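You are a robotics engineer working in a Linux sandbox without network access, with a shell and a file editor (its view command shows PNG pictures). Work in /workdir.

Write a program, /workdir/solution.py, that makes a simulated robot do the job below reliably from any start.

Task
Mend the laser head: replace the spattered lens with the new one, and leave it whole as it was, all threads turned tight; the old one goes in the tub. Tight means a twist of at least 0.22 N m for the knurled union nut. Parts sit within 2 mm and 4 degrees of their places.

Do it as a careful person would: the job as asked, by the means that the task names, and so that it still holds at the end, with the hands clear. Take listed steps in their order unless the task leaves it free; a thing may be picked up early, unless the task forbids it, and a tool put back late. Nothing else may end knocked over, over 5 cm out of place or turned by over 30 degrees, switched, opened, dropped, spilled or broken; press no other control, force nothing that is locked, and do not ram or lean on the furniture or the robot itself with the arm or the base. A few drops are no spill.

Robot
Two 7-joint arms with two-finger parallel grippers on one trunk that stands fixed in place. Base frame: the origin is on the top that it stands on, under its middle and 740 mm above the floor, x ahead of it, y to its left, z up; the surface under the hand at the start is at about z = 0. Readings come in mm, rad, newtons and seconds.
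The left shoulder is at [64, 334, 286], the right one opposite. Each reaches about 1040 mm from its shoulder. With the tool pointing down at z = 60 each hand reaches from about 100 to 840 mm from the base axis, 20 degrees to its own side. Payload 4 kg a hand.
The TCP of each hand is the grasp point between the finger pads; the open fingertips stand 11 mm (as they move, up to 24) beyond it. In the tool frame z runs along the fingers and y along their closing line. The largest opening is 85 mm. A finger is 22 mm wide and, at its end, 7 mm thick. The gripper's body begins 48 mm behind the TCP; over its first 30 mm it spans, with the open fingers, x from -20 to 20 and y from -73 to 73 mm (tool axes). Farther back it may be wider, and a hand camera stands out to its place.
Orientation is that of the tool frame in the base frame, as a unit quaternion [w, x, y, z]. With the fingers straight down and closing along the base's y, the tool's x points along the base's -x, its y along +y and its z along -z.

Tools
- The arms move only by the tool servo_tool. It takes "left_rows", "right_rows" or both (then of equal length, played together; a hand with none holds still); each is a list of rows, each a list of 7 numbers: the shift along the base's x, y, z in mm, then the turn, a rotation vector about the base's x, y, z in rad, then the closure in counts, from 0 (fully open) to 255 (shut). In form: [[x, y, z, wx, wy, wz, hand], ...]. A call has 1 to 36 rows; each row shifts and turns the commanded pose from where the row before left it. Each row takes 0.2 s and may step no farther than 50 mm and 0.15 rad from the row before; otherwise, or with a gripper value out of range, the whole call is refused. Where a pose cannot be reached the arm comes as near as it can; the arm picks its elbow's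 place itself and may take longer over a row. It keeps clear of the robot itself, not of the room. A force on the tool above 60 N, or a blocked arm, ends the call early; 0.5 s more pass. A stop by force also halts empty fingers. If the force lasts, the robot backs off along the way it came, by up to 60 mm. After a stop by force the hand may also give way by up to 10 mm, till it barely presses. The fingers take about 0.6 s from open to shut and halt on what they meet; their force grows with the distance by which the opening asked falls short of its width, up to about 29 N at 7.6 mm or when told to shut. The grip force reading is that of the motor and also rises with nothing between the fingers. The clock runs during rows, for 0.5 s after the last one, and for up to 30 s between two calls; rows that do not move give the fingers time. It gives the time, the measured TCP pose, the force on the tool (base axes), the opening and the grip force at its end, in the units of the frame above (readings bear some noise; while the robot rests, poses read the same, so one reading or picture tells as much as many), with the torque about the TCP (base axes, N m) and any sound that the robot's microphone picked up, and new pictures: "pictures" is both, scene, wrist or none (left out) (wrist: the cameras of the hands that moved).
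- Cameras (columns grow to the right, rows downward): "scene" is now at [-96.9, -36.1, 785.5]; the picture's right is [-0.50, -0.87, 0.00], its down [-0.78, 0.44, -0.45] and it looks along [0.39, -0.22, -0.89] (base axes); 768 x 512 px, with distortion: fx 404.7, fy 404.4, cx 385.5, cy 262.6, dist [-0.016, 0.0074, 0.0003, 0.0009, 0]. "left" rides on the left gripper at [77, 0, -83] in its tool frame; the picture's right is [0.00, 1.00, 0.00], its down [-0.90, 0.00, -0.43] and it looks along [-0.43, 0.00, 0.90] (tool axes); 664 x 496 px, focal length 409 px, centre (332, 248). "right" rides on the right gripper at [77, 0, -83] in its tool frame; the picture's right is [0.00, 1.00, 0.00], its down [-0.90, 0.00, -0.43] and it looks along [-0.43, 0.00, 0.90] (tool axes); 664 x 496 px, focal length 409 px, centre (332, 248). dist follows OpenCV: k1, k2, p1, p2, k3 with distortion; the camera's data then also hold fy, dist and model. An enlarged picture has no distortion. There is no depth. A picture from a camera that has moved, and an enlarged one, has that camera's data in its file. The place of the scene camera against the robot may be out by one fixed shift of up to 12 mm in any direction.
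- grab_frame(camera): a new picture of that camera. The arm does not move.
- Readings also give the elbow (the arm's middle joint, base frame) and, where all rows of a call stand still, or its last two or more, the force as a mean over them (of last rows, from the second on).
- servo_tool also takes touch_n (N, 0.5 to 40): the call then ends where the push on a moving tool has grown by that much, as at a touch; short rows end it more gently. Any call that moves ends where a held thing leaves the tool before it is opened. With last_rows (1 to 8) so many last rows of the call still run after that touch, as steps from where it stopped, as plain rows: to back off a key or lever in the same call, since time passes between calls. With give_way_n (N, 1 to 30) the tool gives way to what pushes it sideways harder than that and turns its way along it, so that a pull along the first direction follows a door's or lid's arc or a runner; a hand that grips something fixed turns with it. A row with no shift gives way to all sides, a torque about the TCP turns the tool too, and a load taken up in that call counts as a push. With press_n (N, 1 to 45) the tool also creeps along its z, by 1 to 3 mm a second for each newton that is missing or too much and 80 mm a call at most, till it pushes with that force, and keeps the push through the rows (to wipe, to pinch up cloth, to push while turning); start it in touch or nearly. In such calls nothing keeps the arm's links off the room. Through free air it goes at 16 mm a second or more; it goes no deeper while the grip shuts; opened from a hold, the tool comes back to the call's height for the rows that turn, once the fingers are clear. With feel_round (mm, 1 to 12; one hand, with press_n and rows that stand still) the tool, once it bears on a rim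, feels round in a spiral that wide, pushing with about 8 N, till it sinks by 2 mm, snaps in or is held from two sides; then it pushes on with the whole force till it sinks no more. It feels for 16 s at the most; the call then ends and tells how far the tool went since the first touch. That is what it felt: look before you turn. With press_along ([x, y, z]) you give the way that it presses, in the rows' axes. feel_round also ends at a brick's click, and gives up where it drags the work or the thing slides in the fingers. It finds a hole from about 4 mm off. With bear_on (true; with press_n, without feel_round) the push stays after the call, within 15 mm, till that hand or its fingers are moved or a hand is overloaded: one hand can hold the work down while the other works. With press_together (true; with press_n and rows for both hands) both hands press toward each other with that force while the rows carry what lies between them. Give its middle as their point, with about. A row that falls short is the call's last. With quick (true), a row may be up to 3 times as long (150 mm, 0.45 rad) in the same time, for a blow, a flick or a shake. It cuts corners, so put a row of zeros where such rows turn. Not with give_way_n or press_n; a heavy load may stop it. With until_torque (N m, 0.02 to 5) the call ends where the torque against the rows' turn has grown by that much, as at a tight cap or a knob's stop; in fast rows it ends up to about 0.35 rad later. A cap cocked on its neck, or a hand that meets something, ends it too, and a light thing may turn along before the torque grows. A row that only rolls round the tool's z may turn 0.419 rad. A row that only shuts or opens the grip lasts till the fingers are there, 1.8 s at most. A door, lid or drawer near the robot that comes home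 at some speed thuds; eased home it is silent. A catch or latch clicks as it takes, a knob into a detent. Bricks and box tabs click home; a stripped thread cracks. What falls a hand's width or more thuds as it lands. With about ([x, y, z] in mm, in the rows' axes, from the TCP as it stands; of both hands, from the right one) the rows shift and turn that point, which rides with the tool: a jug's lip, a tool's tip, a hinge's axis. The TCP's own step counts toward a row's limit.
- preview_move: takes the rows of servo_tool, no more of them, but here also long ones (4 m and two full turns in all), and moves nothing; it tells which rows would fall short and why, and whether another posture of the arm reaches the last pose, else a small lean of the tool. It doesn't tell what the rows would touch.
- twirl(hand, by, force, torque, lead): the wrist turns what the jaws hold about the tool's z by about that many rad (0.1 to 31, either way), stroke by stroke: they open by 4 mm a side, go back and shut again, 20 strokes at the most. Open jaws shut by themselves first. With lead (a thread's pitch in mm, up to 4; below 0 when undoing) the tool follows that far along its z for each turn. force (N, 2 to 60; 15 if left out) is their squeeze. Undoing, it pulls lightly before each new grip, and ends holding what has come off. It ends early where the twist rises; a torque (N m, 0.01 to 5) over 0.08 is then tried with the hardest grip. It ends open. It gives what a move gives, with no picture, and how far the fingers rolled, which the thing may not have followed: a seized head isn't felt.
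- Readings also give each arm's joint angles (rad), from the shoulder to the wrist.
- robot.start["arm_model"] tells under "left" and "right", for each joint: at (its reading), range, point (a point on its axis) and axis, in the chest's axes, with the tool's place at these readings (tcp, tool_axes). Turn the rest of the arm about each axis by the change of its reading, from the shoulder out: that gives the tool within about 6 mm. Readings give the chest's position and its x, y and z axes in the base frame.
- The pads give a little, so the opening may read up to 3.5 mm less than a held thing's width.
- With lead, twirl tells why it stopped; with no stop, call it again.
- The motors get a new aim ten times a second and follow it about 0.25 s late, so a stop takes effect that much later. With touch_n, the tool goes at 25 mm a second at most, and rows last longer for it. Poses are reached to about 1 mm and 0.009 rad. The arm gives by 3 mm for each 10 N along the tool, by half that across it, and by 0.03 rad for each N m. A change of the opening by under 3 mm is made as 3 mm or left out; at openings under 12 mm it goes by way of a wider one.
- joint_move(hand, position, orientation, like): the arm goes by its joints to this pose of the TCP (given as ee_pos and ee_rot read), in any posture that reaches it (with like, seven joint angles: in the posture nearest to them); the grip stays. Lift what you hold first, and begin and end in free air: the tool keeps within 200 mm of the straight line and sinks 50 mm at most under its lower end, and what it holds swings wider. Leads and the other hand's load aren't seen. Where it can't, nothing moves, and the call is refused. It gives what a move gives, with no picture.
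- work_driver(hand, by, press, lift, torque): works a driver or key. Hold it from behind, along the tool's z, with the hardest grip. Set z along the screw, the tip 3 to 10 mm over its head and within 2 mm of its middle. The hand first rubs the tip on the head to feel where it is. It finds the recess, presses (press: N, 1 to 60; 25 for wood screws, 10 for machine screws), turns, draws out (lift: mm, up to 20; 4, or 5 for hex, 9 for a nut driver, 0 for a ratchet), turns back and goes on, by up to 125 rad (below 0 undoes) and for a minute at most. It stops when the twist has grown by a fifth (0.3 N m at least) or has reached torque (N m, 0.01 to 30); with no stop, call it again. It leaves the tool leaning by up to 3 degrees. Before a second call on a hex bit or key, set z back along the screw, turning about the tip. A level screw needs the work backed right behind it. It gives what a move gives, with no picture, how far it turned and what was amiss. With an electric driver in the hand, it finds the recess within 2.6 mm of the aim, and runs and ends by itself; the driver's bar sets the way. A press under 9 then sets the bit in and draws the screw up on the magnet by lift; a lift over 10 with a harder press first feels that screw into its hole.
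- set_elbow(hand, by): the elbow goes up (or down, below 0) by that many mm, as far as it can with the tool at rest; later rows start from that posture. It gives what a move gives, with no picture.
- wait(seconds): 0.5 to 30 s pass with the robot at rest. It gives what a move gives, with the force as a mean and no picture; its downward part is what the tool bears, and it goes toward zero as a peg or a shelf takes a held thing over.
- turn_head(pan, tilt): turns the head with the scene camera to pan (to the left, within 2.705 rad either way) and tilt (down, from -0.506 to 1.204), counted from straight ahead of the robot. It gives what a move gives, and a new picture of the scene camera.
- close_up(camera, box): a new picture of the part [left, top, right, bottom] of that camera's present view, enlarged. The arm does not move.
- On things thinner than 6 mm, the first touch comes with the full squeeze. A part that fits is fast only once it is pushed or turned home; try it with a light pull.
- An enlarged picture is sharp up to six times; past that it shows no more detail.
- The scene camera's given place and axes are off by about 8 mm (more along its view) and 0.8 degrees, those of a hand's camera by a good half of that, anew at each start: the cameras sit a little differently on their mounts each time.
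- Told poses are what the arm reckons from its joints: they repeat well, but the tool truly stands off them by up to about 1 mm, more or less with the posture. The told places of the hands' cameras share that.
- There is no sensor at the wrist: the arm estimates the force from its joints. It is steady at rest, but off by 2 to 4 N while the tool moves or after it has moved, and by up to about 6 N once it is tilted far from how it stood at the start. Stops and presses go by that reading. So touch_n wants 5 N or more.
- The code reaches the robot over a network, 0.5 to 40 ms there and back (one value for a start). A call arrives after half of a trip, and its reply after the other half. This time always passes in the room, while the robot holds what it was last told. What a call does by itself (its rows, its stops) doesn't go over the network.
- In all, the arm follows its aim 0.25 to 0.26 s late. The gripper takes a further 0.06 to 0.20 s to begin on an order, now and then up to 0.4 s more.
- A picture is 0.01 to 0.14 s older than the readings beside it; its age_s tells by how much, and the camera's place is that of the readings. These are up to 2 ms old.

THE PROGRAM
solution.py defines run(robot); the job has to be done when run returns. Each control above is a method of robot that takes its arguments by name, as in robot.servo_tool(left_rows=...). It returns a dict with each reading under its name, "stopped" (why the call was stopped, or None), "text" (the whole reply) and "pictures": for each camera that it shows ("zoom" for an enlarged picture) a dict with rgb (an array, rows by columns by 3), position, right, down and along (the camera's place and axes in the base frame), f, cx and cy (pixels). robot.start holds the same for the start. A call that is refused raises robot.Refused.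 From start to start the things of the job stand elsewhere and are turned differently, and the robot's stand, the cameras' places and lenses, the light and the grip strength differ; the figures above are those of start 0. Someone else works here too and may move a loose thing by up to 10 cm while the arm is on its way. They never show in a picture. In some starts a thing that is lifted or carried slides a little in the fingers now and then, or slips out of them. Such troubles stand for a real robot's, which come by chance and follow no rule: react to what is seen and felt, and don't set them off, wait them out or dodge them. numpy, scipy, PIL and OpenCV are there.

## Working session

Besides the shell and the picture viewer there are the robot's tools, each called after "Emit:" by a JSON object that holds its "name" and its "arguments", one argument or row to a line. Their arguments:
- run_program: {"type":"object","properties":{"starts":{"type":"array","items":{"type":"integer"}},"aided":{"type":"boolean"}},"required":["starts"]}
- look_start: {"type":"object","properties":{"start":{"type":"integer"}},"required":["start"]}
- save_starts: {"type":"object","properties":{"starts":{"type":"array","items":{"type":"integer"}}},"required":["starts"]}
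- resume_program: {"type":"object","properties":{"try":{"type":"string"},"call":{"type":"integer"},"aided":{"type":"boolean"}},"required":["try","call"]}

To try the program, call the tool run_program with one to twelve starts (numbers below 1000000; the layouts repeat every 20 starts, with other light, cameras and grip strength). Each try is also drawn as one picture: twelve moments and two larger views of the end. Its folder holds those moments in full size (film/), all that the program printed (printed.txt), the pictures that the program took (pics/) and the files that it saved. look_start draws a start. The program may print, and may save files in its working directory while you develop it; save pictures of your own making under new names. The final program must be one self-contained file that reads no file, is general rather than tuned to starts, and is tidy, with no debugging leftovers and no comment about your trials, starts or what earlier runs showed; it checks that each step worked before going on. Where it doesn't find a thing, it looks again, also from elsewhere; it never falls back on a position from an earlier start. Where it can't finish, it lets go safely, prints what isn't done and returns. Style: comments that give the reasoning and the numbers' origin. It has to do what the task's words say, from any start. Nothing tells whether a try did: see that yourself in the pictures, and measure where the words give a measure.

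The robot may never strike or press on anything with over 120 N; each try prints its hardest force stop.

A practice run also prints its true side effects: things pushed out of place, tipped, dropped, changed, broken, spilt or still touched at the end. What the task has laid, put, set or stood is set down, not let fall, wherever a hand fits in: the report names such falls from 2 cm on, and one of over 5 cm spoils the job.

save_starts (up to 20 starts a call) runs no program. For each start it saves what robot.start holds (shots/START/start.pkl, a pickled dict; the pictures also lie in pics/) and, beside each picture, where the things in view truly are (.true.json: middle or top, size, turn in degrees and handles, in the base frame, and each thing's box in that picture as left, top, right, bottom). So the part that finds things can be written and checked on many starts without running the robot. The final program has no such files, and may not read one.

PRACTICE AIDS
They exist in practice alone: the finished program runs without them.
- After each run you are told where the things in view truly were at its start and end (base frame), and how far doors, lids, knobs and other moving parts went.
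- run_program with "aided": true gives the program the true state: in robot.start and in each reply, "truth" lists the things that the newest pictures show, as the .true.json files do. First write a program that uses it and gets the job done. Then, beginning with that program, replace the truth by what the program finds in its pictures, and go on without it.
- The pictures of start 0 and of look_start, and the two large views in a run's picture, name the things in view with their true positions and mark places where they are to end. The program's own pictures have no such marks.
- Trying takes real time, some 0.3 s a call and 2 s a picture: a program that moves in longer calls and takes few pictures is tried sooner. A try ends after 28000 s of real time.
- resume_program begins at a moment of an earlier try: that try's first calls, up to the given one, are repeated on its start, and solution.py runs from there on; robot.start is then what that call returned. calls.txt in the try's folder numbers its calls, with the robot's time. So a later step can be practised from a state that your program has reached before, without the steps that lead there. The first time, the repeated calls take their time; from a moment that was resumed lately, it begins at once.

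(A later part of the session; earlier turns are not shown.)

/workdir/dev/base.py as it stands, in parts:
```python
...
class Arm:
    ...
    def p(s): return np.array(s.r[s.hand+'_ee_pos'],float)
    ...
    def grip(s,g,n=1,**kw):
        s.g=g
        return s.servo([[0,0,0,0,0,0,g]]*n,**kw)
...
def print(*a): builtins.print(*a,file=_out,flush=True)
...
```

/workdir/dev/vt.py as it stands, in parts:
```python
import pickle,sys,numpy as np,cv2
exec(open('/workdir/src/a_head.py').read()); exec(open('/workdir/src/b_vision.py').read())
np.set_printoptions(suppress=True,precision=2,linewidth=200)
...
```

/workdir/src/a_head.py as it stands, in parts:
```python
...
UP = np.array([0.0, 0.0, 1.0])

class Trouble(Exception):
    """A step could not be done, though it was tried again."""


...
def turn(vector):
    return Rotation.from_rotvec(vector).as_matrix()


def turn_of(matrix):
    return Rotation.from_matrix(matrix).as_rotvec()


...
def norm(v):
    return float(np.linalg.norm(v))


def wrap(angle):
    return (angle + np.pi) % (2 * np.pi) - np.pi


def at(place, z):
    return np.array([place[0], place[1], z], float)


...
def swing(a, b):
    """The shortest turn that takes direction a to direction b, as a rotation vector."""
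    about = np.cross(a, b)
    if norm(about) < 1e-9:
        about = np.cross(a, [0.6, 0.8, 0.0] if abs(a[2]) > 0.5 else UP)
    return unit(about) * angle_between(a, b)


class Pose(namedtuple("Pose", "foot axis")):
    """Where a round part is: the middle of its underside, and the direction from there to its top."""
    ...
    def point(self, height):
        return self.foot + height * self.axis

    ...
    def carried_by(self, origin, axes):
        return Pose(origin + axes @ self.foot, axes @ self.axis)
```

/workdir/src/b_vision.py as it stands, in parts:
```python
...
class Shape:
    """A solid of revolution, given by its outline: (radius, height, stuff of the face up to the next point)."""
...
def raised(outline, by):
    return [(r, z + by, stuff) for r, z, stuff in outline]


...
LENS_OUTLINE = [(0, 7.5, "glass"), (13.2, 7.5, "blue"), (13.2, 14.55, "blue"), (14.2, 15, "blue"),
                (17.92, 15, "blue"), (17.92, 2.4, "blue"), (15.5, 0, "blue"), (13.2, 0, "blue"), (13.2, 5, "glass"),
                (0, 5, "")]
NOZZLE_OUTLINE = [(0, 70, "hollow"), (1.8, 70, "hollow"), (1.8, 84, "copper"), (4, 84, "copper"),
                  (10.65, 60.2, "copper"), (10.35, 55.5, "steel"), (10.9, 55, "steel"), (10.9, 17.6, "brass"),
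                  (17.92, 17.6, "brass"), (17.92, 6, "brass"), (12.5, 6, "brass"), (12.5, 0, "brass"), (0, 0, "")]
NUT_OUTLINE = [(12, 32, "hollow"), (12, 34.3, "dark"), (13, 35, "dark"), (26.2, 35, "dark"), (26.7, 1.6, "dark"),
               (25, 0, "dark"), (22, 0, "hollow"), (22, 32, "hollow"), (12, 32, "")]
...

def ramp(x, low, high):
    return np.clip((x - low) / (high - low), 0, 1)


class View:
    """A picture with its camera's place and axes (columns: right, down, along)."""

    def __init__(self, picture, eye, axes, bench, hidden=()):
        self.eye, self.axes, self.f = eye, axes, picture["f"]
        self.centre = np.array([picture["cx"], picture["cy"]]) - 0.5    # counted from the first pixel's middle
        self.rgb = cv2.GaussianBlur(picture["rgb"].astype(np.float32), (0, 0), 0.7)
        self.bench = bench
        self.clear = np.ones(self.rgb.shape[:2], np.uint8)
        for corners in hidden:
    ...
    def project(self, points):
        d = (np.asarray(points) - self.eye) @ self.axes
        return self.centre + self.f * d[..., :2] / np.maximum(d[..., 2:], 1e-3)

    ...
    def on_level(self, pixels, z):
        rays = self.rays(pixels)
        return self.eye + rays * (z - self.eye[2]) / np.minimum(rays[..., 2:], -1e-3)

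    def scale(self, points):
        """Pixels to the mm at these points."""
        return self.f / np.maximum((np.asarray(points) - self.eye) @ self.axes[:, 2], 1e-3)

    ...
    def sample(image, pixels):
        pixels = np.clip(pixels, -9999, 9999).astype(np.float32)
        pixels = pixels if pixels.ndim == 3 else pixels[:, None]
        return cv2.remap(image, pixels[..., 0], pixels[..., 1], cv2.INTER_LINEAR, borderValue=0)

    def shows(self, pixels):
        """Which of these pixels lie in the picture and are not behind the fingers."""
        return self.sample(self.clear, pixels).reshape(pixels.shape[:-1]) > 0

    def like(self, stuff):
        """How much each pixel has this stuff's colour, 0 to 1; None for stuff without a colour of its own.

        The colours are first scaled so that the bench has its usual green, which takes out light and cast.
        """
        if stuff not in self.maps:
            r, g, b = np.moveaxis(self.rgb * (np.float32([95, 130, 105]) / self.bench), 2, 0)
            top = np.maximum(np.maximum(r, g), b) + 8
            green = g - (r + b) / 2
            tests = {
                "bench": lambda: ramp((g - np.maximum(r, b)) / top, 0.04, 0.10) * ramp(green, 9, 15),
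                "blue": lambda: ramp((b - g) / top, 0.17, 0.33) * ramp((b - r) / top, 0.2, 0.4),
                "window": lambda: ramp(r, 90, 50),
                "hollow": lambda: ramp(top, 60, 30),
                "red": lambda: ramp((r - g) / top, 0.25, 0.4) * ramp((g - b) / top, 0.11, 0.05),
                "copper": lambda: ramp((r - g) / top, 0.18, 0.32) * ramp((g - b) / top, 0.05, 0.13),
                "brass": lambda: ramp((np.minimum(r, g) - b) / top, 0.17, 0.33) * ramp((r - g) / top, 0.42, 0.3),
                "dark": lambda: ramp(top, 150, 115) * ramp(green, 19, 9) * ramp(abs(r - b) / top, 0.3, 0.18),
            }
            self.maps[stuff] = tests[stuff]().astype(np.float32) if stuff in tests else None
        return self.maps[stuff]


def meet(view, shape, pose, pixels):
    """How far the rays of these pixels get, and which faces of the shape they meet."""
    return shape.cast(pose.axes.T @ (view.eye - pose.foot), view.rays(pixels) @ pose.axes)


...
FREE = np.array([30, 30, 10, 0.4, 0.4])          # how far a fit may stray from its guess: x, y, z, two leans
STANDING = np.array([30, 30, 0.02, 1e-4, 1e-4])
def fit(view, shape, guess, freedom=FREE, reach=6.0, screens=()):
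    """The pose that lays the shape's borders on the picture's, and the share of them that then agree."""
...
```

View /tmp/a.png

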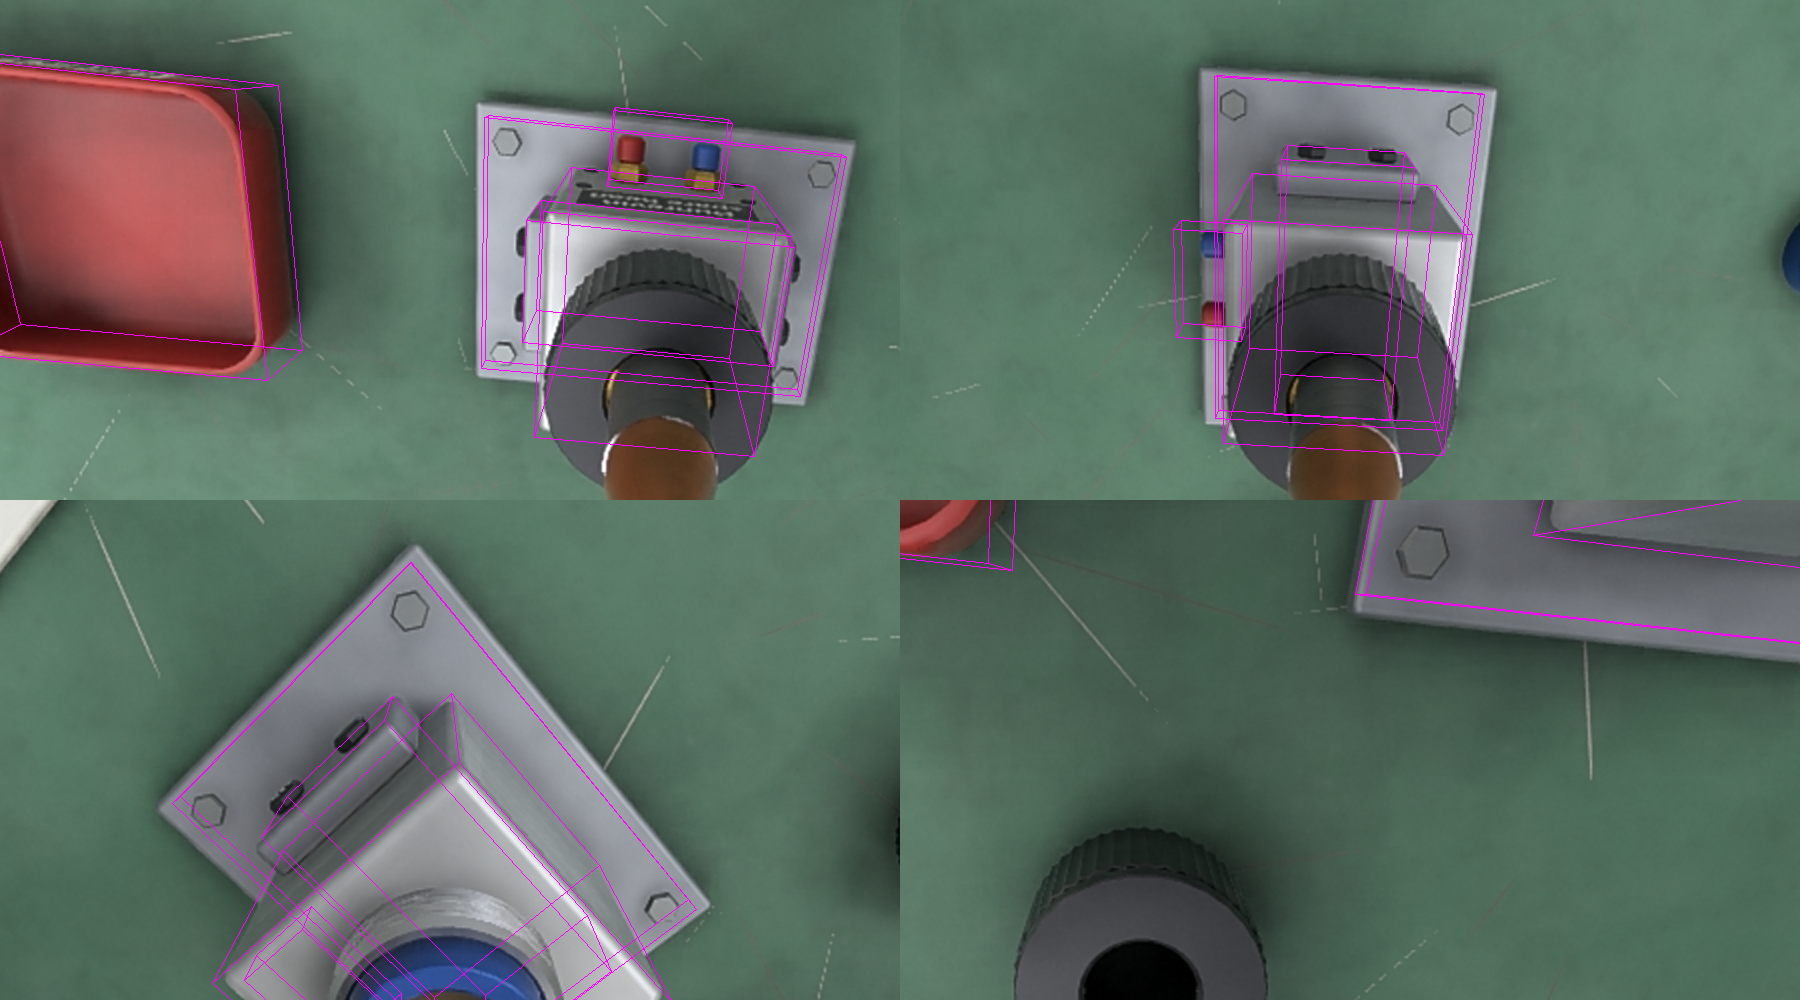

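```bash
cd /workdir; cat > src/c_find.py <<'E'
def coverage(view, shape, pose, screens=()):
    """How well the picture's colours fill the shape and end with it: their overlap over their union."""
    middle = pose.point((shape.height + shape.z0.min()) / 2)
    size = (np.hypot(shape.radius, (shape.height - shape.z0.min()) / 2) + 4) * view.scale(middle)
    steps = np.linspace(-size, size, 28)
    pixels = view.project(middle) + np.stack(np.meshgrid(steps, steps), axis=-1).reshape(-1, 2)
    reach, face = meet(view, shape, pose, pixels)
    seen = view.shows(pixels)
    for other in screens:
        seen &= meet(view, *other, pixels)[0] >= np.minimum(reach, norm(middle - view.eye))
    stuff = shape.stuff[face]
    both = either = hidden = 0.0
    for name in set(shape.stuff) & {"blue", "copper", "brass", "dark", "window"}:
        wanted, found = stuff == name, view.sample(view.like(name), pixels)[:, 0]
        both += found[seen & wanted].sum()
        either += (seen & wanted).sum() + found[seen & (face < 0)].sum() / 2
        hidden += (~seen & wanted).sum()
    return both / max(either, hidden / 2, 1)


def spots(view, stuff, radius, level):
    """The middles, in pixels, of patches of this stuff with about this radius, the plainest first."""
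    size = radius * view.scale(view.on_level(np.array(view.clear.shape[::-1]) / 2, level))
    shrink = min(1.0, 6 / size)
    patch = cv2.resize(view.like(stuff) * view.clear, None, fx=shrink, fy=shrink, interpolation=cv2.INTER_AREA)
    patch = cv2.GaussianBlur(patch, (0, 0), 0.7 * size * shrink) - cv2.GaussianBlur(patch, (0, 0), 1.6 * size * shrink)
    rows, columns = np.nonzero((patch == cv2.dilate(patch, np.ones((7, 7)))) & (patch > 0.06))
    order = np.argsort(-patch[rows, columns])[:12]
    return (np.c_[columns, rows][order] + 0.5) / shrink - 0.5


class Part:
    """A loose round part: how it looks, how it is gripped, and where it was last seen."""

    def __init__(self, name, outline, seat, colour, patch, width, tip):
        self.name, self.outline, self.shape = name, outline, Shape(outline)
        self.seat = seat          # height of its underside on the whole head
        self.colour = colour      # the stuff by which it is picked out,
        self.patch = patch        # and the height and radius of that stuff on it
        self.width = width        # the opening that the fingers read on it
        self.tip = tip            # height of the fingertips over its underside, in a square grip
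        self.pose = None

    def rests(self):
        """The ways that it can lie on a flat top: its axis, and the height of its coloured patch."""
        height, radius = self.patch
        yield UP, height
        yield -UP, self.shape.height - height
        # On its side it leans from its widest rim down to the coloured part.
        sag = -np.arctan2(self.shape.radius - radius, height)
        for heading in np.arange(24) * np.pi / 12:
            yield np.array([np.cos(heading) * np.cos(sag), np.sin(heading) * np.cos(sag), np.sin(sag)]), radius

    def matches(self, view, pose):
        """Lenses differ only in their glass: the new one's is bluish, the spattered one's brown."""
        if self.colour != "blue":
            return True
        glass = pose.point(7.5) + np.mgrid[-9:10:2, -9:10:2, 0:1].reshape(3, -1).T @ pose.axes.T
        pixels = view.project(glass)
        pixels = pixels[(self.shape.stuff[meet(view, self.shape, pose, pixels)[1]] == "glass") & view.shows(pixels)]
        if len(pixels) < 12:
            return True
        red, _, blue = np.median(view.sample(view.rgb, pixels)[:, 0], axis=0) * [95, 130, 105] / view.bench
        return (blue > 0.85 * red) == (self.name == "new lens")

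    def judge(self, view, guess, reach, screens=()):
        """Fit it near the guess; gives the pose and how well edges and colours bear that out, 0 to 1."""
        pose, agree = fit(view, self.shape, guess, FREE, reach, screens)
        sure = min(agree, coverage(view, self.shape, pose, screens)) if self.matches(view, pose) else 0.0
        dbg("judge", self.name, guess.foot, "->", pose.foot, "tilt", np.degrees(pose.tilt), agree, sure)  #D
        return pose, sure

    def sightings(self, view, allowed, screens=()):
        """Its poses on the bench that this picture suggests, the best first, each with how sure it is."""
        found = []
        for pixel in spots(view, self.colour, self.patch[1], self.patch[0]):
            if not allowed(view.on_level(pixel, self.patch[1])):
                continue
            guesses = [Pose(view.on_level(pixel, z) - self.patch[0] * axis, axis) for axis, z in self.rests()]
            fill = [coverage(view, self.shape, guess, screens) for guess in guesses]
            for k in {0, 1, *np.argsort(fill)[-2:]}:
                if fill[k] > max(0.25, 0.75 * max(fill)):
                    found.append(self.judge(view, guesses[k], 8.0, screens))
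        return sorted(found, key=lambda f: -f[1] - 0.05 * f[0].axis[2])


E
cat > src/d_arm.py <<'E'
# ---------------------------------------------------------------- the arms

FINGERS_DOWN = np.diag([1.0, -1.0, -1.0])    # the camera's side of the tool toward the base's x
WINDING = 2.4    # the wrist turns this far either way before the elbow has to sink for it


def tool_axes(heading, along=-UP):
    """The tool with its camera's side toward this heading, then leant so that the fingers point along."""
    return turn(swing(-UP, along)) @ turn(heading * UP) @ FINGERS_DOWN


def heading_of(axes):
    side = turn(swing(axes[:, 2], -UP)) @ axes[:, 0]
    return np.arctan2(side[1], side[0])


def fingertip(gap):
    """How far the tips stand beyond the TCP: they swing on 57 mm links, from 11 mm (open) to 24 mm (shut)."""
    return 11 + 57.15 * (np.sqrt(1 - (gap / 114.3 - 0.1) ** 2) - 0.765)


def finger_hulls(gap):
    """Corners, in the tool's axes, of the pads, the fingers' backs and the links, with a little to spare."""
    y, z = gap / 2, fingertip(gap)
    outlines = ([(11.5, y, z), (11.5, y + 8, z), (11.5, y, z - 39), (11.5, y + 8, z - 39)],
                [(8, y + 6, z - 8), (8, y + 13, z - 14), (14, y + 20, z - 42), (14, y + 3, z - 42)],
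                [(18, y + 4, z - 42), (18, y + 16, z - 42), (20, y + 1, -70), (20, y + 33, z - 56), (20, y + 33, -70)])
    return [np.array([(sx * a, sy * b, c) for a, b, c in outline for sx in (-1, 1)])
            for outline in outlines for sy in (-1, 1)]


def hand_points(gap):
    """Points all over the hand, in the tool's axes: fingers, palm, wrist and camera."""
    points = [(hull[:, None] + t * (hull[None] - hull[:, None])).reshape(-1, 3)
              for hull in finger_hulls(gap) for t in (0.25, 0.5)]
    ring = np.array([[np.cos(a), np.sin(a), 0] for a in np.arange(20) * np.pi / 10])
    points += [radius * ring + z * UP for radius, z in ((20, -48), (42, -78), (48, -110), (50, -150), (60, -220))]
    points += [radius * ring + [82, 0, z] for radius, z in ((0, -61), (20, -66), (32, -85), (32, -105))]
    return np.unique(np.vstack(points).round(), axis=0)


class Arm:
    def __init__(self, robot, side):
        self.robot, self.side = robot, side
        self.sign = 1 if side == "left" else -1
        self.shoulder = np.array([64.0, self.sign * 334.0, 286.0])
        self.note(robot.start)
        self.aim, self.closure = (self.place, self.axes), 0
        picture = robot.start["pictures"][side]
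        self.camera = self.axes.T @ (picture["position"] - self.place), self.axes.T @ camera_axes(picture)
        self.green = bench_colour(picture)
        self.head = None    # the head's axis as this arm finds it, once its camera is calibrated
        self.load = None    # the part in its fingers,
        self.grip = None    # and that part's pose in the tool's axes

    def note(self, reply):
        def read(name):
            return np.array(reply[f"{self.side}_{name}"], float)
        self.place, self.axes = read("ee_pos"), Rotation.from_quat(read("ee_rot")[[1, 2, 3, 0]]).as_matrix()
        self.force, self.torque, self.gap = read("ft_force"), read("ft_torque"), float(read("finger_gap"))
        self.wrist_turn = -self.sign * read("joint angles")[6]

    # Reach and the wrist's winding

    def to_wrist(self, place, axes):
        return place - 309.5 * axes[:, 2] - self.shoulder

    def reaches(self, place, axes):
        """The elbow folds to 230 mm and stretches to 735 mm; this keeps some way from both."""
        return 243 < norm(self.to_wrist(place, axes)) < 710

    def bearing(self, place, axes):
        return np.arctan2(*self.to_wrist(place, axes)[1::-1])

    def winding(self, place, axes):
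        """How far the wrist is turned from its middle, where the camera is on the side away from the shoulder."""
        return wrap(heading_of(axes) - self.bearing(place, axes))

    def wound(self, place, winding):
        """The tool's axes, fingers down, with the wrist turned so far."""
        return tool_axes(self.bearing(place, FINGERS_DOWN) + winding)

    # Moves

    def path(self, stops, step=45.0, turn_step=0.14):
        """Poses, one for each row, through these stops; the wrist never winds over its ends."""
        place, axes = self.aim
        winding = self.wrist_turn + wrap(self.winding(place, axes) - self.wrist_turn)
        poses = []
        for to, to_axes in stops:
            bearing_change = wrap(self.bearing(to, to_axes) - self.bearing(place, axes))
            twist = wrap(heading_of(to_axes) - heading_of(axes))
            if abs(twist) > 0.05:
                twist = self.winding(to, to_axes) - winding + bearing_change
            lean, to_lean = swing(-UP, axes[:, 2]), swing(-UP, to_axes[:, 2])
            count = int(max(norm(to - place) / step, (abs(twist) + norm(to_lean - lean)) / turn_step)) + 1
            for t in np.arange(1, count + 1) / count:
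                poses.append((place + t * (to - place), turn(lean + t * (to_lean - lean))
                              @ turn((heading_of(axes) + t * twist) * UP) @ FINGERS_DOWN))
            place, axes, winding = to, to_axes, winding + twist - bearing_change
        return poses

    def rows(self, poses):
        return [[*(b[0] - a[0]).tolist(), *turn_of(b[1] @ a[1].T).tolist(), self.closure]
                for a, b in zip([self.aim] + poses, poses)]

    def can_follow(self, stops):
        rows = self.rows(self.path(stops, 150.0, 0.7))
        return "every row is in reach" in self.robot.preview_move(**{self.side + "_rows": rows})["text"]

    def follow(self, poses, **stop_at):
        """Play these poses. Tells whether the touch or torque asked for ended it; other stops are setbacks."""
        for first in range(0, len(poses), 36):
            batch = poses[first:first + 36]
            reply = self.robot.servo_tool(**{self.side + "_rows": self.rows(batch)}, **stop_at)
            self.note(reply)
            self.aim = batch[-1]
            short = norm(self.place - self.aim[0]) > 8 or norm(turn_of(self.axes @ self.aim[1].T)) > 0.15
            if reply["stopped"] or short:
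                self.aim = self.place, self.axes
            if self.load and (self.gap < self.load.width - 6 or "left the tool" in (reply["stopped"] or "")):
                part, self.load = self.load, None
                part.pose = self.grip.carried_by(self.place, self.axes)
                raise Slip(f"the {part.name} slipped out of the fingers")
            if reply["stopped"] and stop_at:
                return True
            if reply["stopped"] or short:
                raise Setback(f"the {self.side} arm did not get where it should")
        # The arm's own aim and the one kept here drift apart by the readings' rounding; free moves take that out.
        if norm(self.force) < 2.5:
            self.aim = self.aim[0] + 0.2 * (self.place - self.aim[0]), self.aim[1]
        return False

    def go(self, place, axes=None, step=45.0, **stop_at):
        return self.follow(self.path([(place, self.aim[1] if axes is None else axes)], step), **stop_at)

    def advance(self, by, step=45.0, **stop_at):
        """Move along the fingers."""
        return self.go(self.aim[0] + by * self.aim[1][:, 2], step=step, **stop_at)

    def roll(self, by, rise=0.0, step=0.41, **stop_at):
        """Turn about the tool's own axis, counterclockwise from behind the hand."""
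        (place, axes), count = self.aim, int(abs(by) / step) + 1
        return self.follow([(place - t * rise * axes[:, 2], axes @ turn(-t * by * UP))
                            for t in np.arange(1, count + 1) / count], **stop_at)

    def open_to(self, gap):
        self.closure = int(np.clip(round(255 * (1 - gap / 85)), 0, 255))
        self.follow([self.aim])

    # Pictures

    def view(self, picture):
        hidden = [self.place + hull @ self.axes.T for hull in finger_hulls(self.gap)]
        return View(picture, self.place + self.axes @ self.camera[0], self.axes @ self.camera[1], self.green, hidden)

    def look(self):
        picture = self.robot.grab_frame(camera=self.side)["pictures"][self.side]
        self.green = bench_colour(picture)
        return dbg_view(self, self.view(picture), picture)  #D
        return self.view(picture)

    def look_at(self, point, radius):
        """An enlarged picture of all within this radius of a point."""
        picture = self.robot.start["pictures"][self.side]
        whole, size = self.view(picture), np.array(picture["rgb"].shape[1::-1])
        half = np.minimum(radius * whole.scale(point) * size / size[1], size / 2)
        middle = np.clip(whole.project(point), half, size - half)
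        box = [int(v) for v in (*(middle - half), *(middle + half))]
        picture = self.robot.close_up(camera=self.side, box=box)["pictures"]["zoom"]
        return dbg_view(self, self.view(picture), picture)  #D
        return self.view(picture)


E
python3 - <<'E'
s=open('/workdir/src/b_vision.py').read()
s=s.replace('''class View:
''','''def camera_axes(picture):
    return np.array([picture["right"], picture["down"], picture["along"]], float).T


def bench_colour(picture):
    """The bench's green as this camera shows it in this light."""
    pixels = picture["rgb"][::4, ::4].reshape(-1, 3).astype(np.float32)
    green = pixels[(pixels[:, 1] > 1.15 * pixels[:, 0]) & (pixels[:, 1] > 1.04 * pixels[:, 2])]
    return np.median(green, axis=0) if len(green) > 500 else USUAL_GREEN


class View:
''',1)
s=s.replace('def ramp(','USUAL_GREEN = np.float32([95, 130, 105])\n\n\ndef ramp(',1).replace('np.float32([95, 130, 105]) / self.bench','USUAL_GREEN / self.bench')
open('/workdir/src/b_vision.py','w').write(s)
s=open('/workdir/src/c_find.py').read()
s=s.replace('* [95, 130, 105] / view.bench','* USUAL_GREEN / view.bench')
open('/workdir/src/c_find.py','w').write(s)
s=open('/workdir/src/a_head.py').read()
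s=s.replace('''class Trouble(Exception):
    """A step could not be done, though it was tried again."""
''','''class Setback(Exception):
    """One attempt went wrong; the step can be tried again."""


class Slip(Setback):
    """The part in the fingers has left them."""


class Trouble(Exception):
    """A step could not be done, though it was tried again."""
''')
open('/workdir/src/a_head.py','w').write(s)
E
cat >> dev/vt.py <<'E'
def dbg(*a): 
    if VERB: print(*[np.round(x,2) if isinstance(x,(float,np.floating,np.ndarray)) else x for x in a])
VERB=False
def dbg_view(a,v,p): return v
exec(open('/workdir/src/c_find.py').read()); exec(open('/workdir/src/d_arm.py').read())
E
cat > /tmp/t6.py <<'E'
exec(open('/workdir/dev/vt.py').read())
import json,glob,time
WHOLE=Shape(raised(NUT_OUTLINE,96),raised(NOZZLE_OUTLINE,108))
lens=Part('new lens',LENS_OUTLINE,99,'blue',(8,18),35.4,5.5)
for s in range(20):
    st=pickle.load(open(f'shots/{s}/start.pkl','rb')); T={}
    for f in glob.glob(f'shots/{s}/pics/*.true.json'):
        for t in json.load(open(f))['things']: T[t['name']]=t
    H=np.array(T['welding nozzle']['centre'][:2]); c=st['pictures']['scene']
    v=View(c,c['position'],camera_axes(c),bench_colour(c)); o=[]
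    ring=np.array([[np.cos(a),np.sin(a),0] for a in np.arange(24)*np.pi/12])
    for px in spots(v,'copper',10,175):
        P=at(v.on_level(px,175),0); p,a=fit(v,WHOLE,Pose(P,UP),STANDING,6)
        g=v.sample(v.like('bench'),v.project(p.foot+100*ring)).mean()
        o.append((round(coverage(v,WHOLE,p)*g,2),round(coverage(v,WHOLE,p),2),round(a,2),round(g,2),int(norm(p.foot[:2]-H))))
    t0=time.time(); f=lens.sightings(v,lambda p:True)
    print(s,[tuple(map(float,x)) for x in sorted(o)[::-1][:3]],'|',[(round(float(b),2),int(norm(a.foot[:2]-T['new lens']['centre'][:2])),int(np.degrees(a.tilt))) for a,b in f[:4]],round(time.time()-t0,1))
E
python3 /tmp/t6.py
```

```text
0 [(0.63, 0.69, 0.21, 0.9200000166893005, 20.0), (0.27, 0.56, 0.0, 0.49000000953674316, 259.0), (0.11, 0.13, 0.0, 0.7900000214576721, 255.0)] | [(0.0, 1207, 0), (0.0, 931, 0), (0.0, 429, 0), (0.0, 21, 3)] 0.8
1 [(0.67, 0.73, 0.25, 0.9200000166893005, 3.0), (0.25, 0.55, 0.0, 0.46000000834465027, 184.0), (0.11, 0.15, 0.0, 0.7099999785423279, 192.0)] | [(0.0, 561, 0), (0.0, 858, 89), (0.0, 856, 89), (0.0, 805, 89)] 0.4
2 [(0.63, 0.72, 0.15, 0.8799999952316284, 3.0), (0.26, 0.48, 0.0, 0.5400000214576721, 225.0), (0.08, 0.17, 0.0, 0.5099999904632568, 153.0)] | [(0.0, 778, 0), (0.0, 645, 0), (0.0, 616, 0), (0.0, 4, 1)] 0.5
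3 [(0.48, 0.53, 0.08, 0.9200000166893005, 17.0), (0.18, 0.51, 0.0, 0.36000001430511475, 98.0), (0.05, 0.07, 0.0, 0.7400000095367432, 124.0)] | [(0.0, 530, 0), (0.0, 644, 0), (0.0, 1744, 0), (0.0, 1569, 0)] 0.7
4 [(0.62, 0.64, 0.05, 0.9599999785423279, 1.0), (0.06, 0.19, 0.0, 0.33000001311302185, 124.0), (0.05, 0.08, 0.0, 0.6700000166893005, 109.0)] | [(0.0, 507, 0), (0.0, 702, 0), (0.0, 1588, 0), (0.0, 1531, 0)] 0.6
5 [(0.63, 0.68, 0.1, 0.9200000166893005, 4.0), (0.26, 0.49, 0.0, 0.5400000214576721, 245.0), (0.11, 0.14, 0.0, 0.7799999713897705, 247.0)] | [(0.0, 655, 0), (0.0, 617, 0), (0.0, 495, 0), (0.0, 5, 89)] 0.5
6 [(0.36, 0.43, 0.09, 0.8199999928474426, 5.0), (0.13, 0.41, 0.0, 0.3199999928474426, 134.0), (0.1, 0.42, 0.0, 0.23999999463558197, 212.0)] | [(0.0, 742, 0), (0.0, 1271, 0), (0.0, 1351, 0), (0.0, 613, 0)] 0.7
7 [(0.39, 0.44, 0.11, 0.8799999952316284, 16.0), (0.11, 0.21, 0.0, 0.5099999904632568, 69.0), (0.1, 0.41, 0.0, 0.23999999463558197, 228.0)] | [(0.0, 870, 0), (0.0, 546, 0), (0.0, 596, 89), (0.0, 861, 89)] 0.5
8 [(0.53, 0.6, 0.13, 0.8799999952316284, 10.0), (0.22, 0.48, 0.0, 0.46000000834465027, 185.0), (0.09, 0.16, 0.0, 0.5600000023841858, 79.0)] | [(0.0, 712, 0), (0.0, 1386, 0), (0.0, 503, 0), (0.0, 500, 89)] 0.8
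9 [(0.47, 0.57, 0.19, 0.8299999833106995, 15.0), (0.13, 0.51, 0.0, 0.25999999046325684, 116.0), (0.04, 0.16, 0.0, 0.2800000011920929, 171.0)] | [(0.0, 828, 0), (0.0, 1406, 0), (0.0, 376, 0), (0.0, 823, 89)] 0.7
10 [(0.54, 0.59, 0.0, 0.9200000166893005, 16.0), (0.23, 0.27, 0.0, 0.8600000143051147, 1897.0), (0.08, 0.13, 0.0, 0.5899999737739563, 1843.0)] | [(0.0, 820, 0), (0.0, 1441, 0), (0.0, 1350, 0), (0.0, 1711, 0)] 0.9
11 [(0.64, 0.67, 0.09, 0.9599999785423279, 15.0), (0.08, 0.13, 0.0, 0.6499999761581421, 168.0), (0.04, 0.06, 0.0, 0.5899999737739563, 1332.0)] | [(0.0, 806, 0), (0.0, 914, 0), (0.0, 1465, 0), (0.0, 1680, 0)] 0.8
12 [(0.4, 0.46, 0.08, 0.8700000047683716, 9.0), (0.05, 0.06, 0.0, 0.7900000214576721, 200.0), (0.04, 0.19, 0.0, 0.20999999344348907, 198.0)] | [(0.0, 786, 0), (0.0, 1337, 0), (0.0, 859, 0), (0.0, 1056, 0)] 0.7
13 [(0.46, 0.58, 0.17, 0.7900000214576721, 15.0), (0.13, 0.3, 0.0, 0.41999998688697815, 201.0), (0.12, 0.2, 0.0, 0.5899999737739563, 89.0)] | [(0.0, 719, 0), (0.0, 1366, 0), (0.0, 747, 0), (0.0, 365, 0)] 0.7
14 [(0.63, 0.66, 0.15, 0.9599999785423279, 11.0), (0.18, 0.36, 0.06, 0.5, 204.0), (0.07, 0.15, 0.0, 0.5, 177.0)] | [(0.0, 905, 0), (0.0, 1258, 0), (0.0, 633, 0), (0.0, 13, 89)] 0.8
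15 [(0.64, 0.69, 0.22, 0.9200000166893005, 13.0), (0.29, 0.54, 0.04, 0.5400000214576721, 269.0), (0.09, 0.12, 0.0, 0.7900000214576721, 251.0)] | [(0.0, 587, 0), (0.0, 747, 0), (0.0, 579, 89), (0.0, 580, 89)] 0.7
16 [(0.64, 0.7, 0.07, 0.9200000166893005, 5.0), (0.09, 0.12, 0.0, 0.75, 243.0), (0.06, 0.1, 0.0, 0.6800000071525574, 100.0)] | [(0.0, 2268, 0), (0.0, 530, 0), (0.0, 1309, 0), (0.0, 599, 0)] 0.6
17 [(0.69, 0.71, 0.05, 0.9700000286102295, 10.0), (0.12, 0.16, 0.0, 0.75, 295.0), (0.05, 0.08, 0.0, 0.5799999833106995, 140.0)] | [(0.0, 586, 0), (0.0, 1780, 0), (0.0, 1423, 0), (0.0, 1359, 0)] 0.8
18 [(0.53, 0.56, 0.1, 0.9300000071525574, 19.0), (0.13, 0.43, 0.0, 0.3100000023841858, 102.0), (0.06, 0.15, 0.0, 0.3799999952316284, 154.0)] | [(0.0, 1349, 0), (0.0, 1360, 0), (0.0, 525, 0), (0.0, 1441, 89)] 0.4
19 [(0.58, 0.63, 0.11, 0.9200000166893005, 14.0), (0.15, 0.48, 0.05, 0.3100000023841858, 161.0), (0.07, 0.08, 0.0, 0.8700000047683716, 188.0)] | [(0.0, 548, 0), (0.0, 1267, 0), (0.0, 601, 0), (0.0, 440, 0)] 0.7
```

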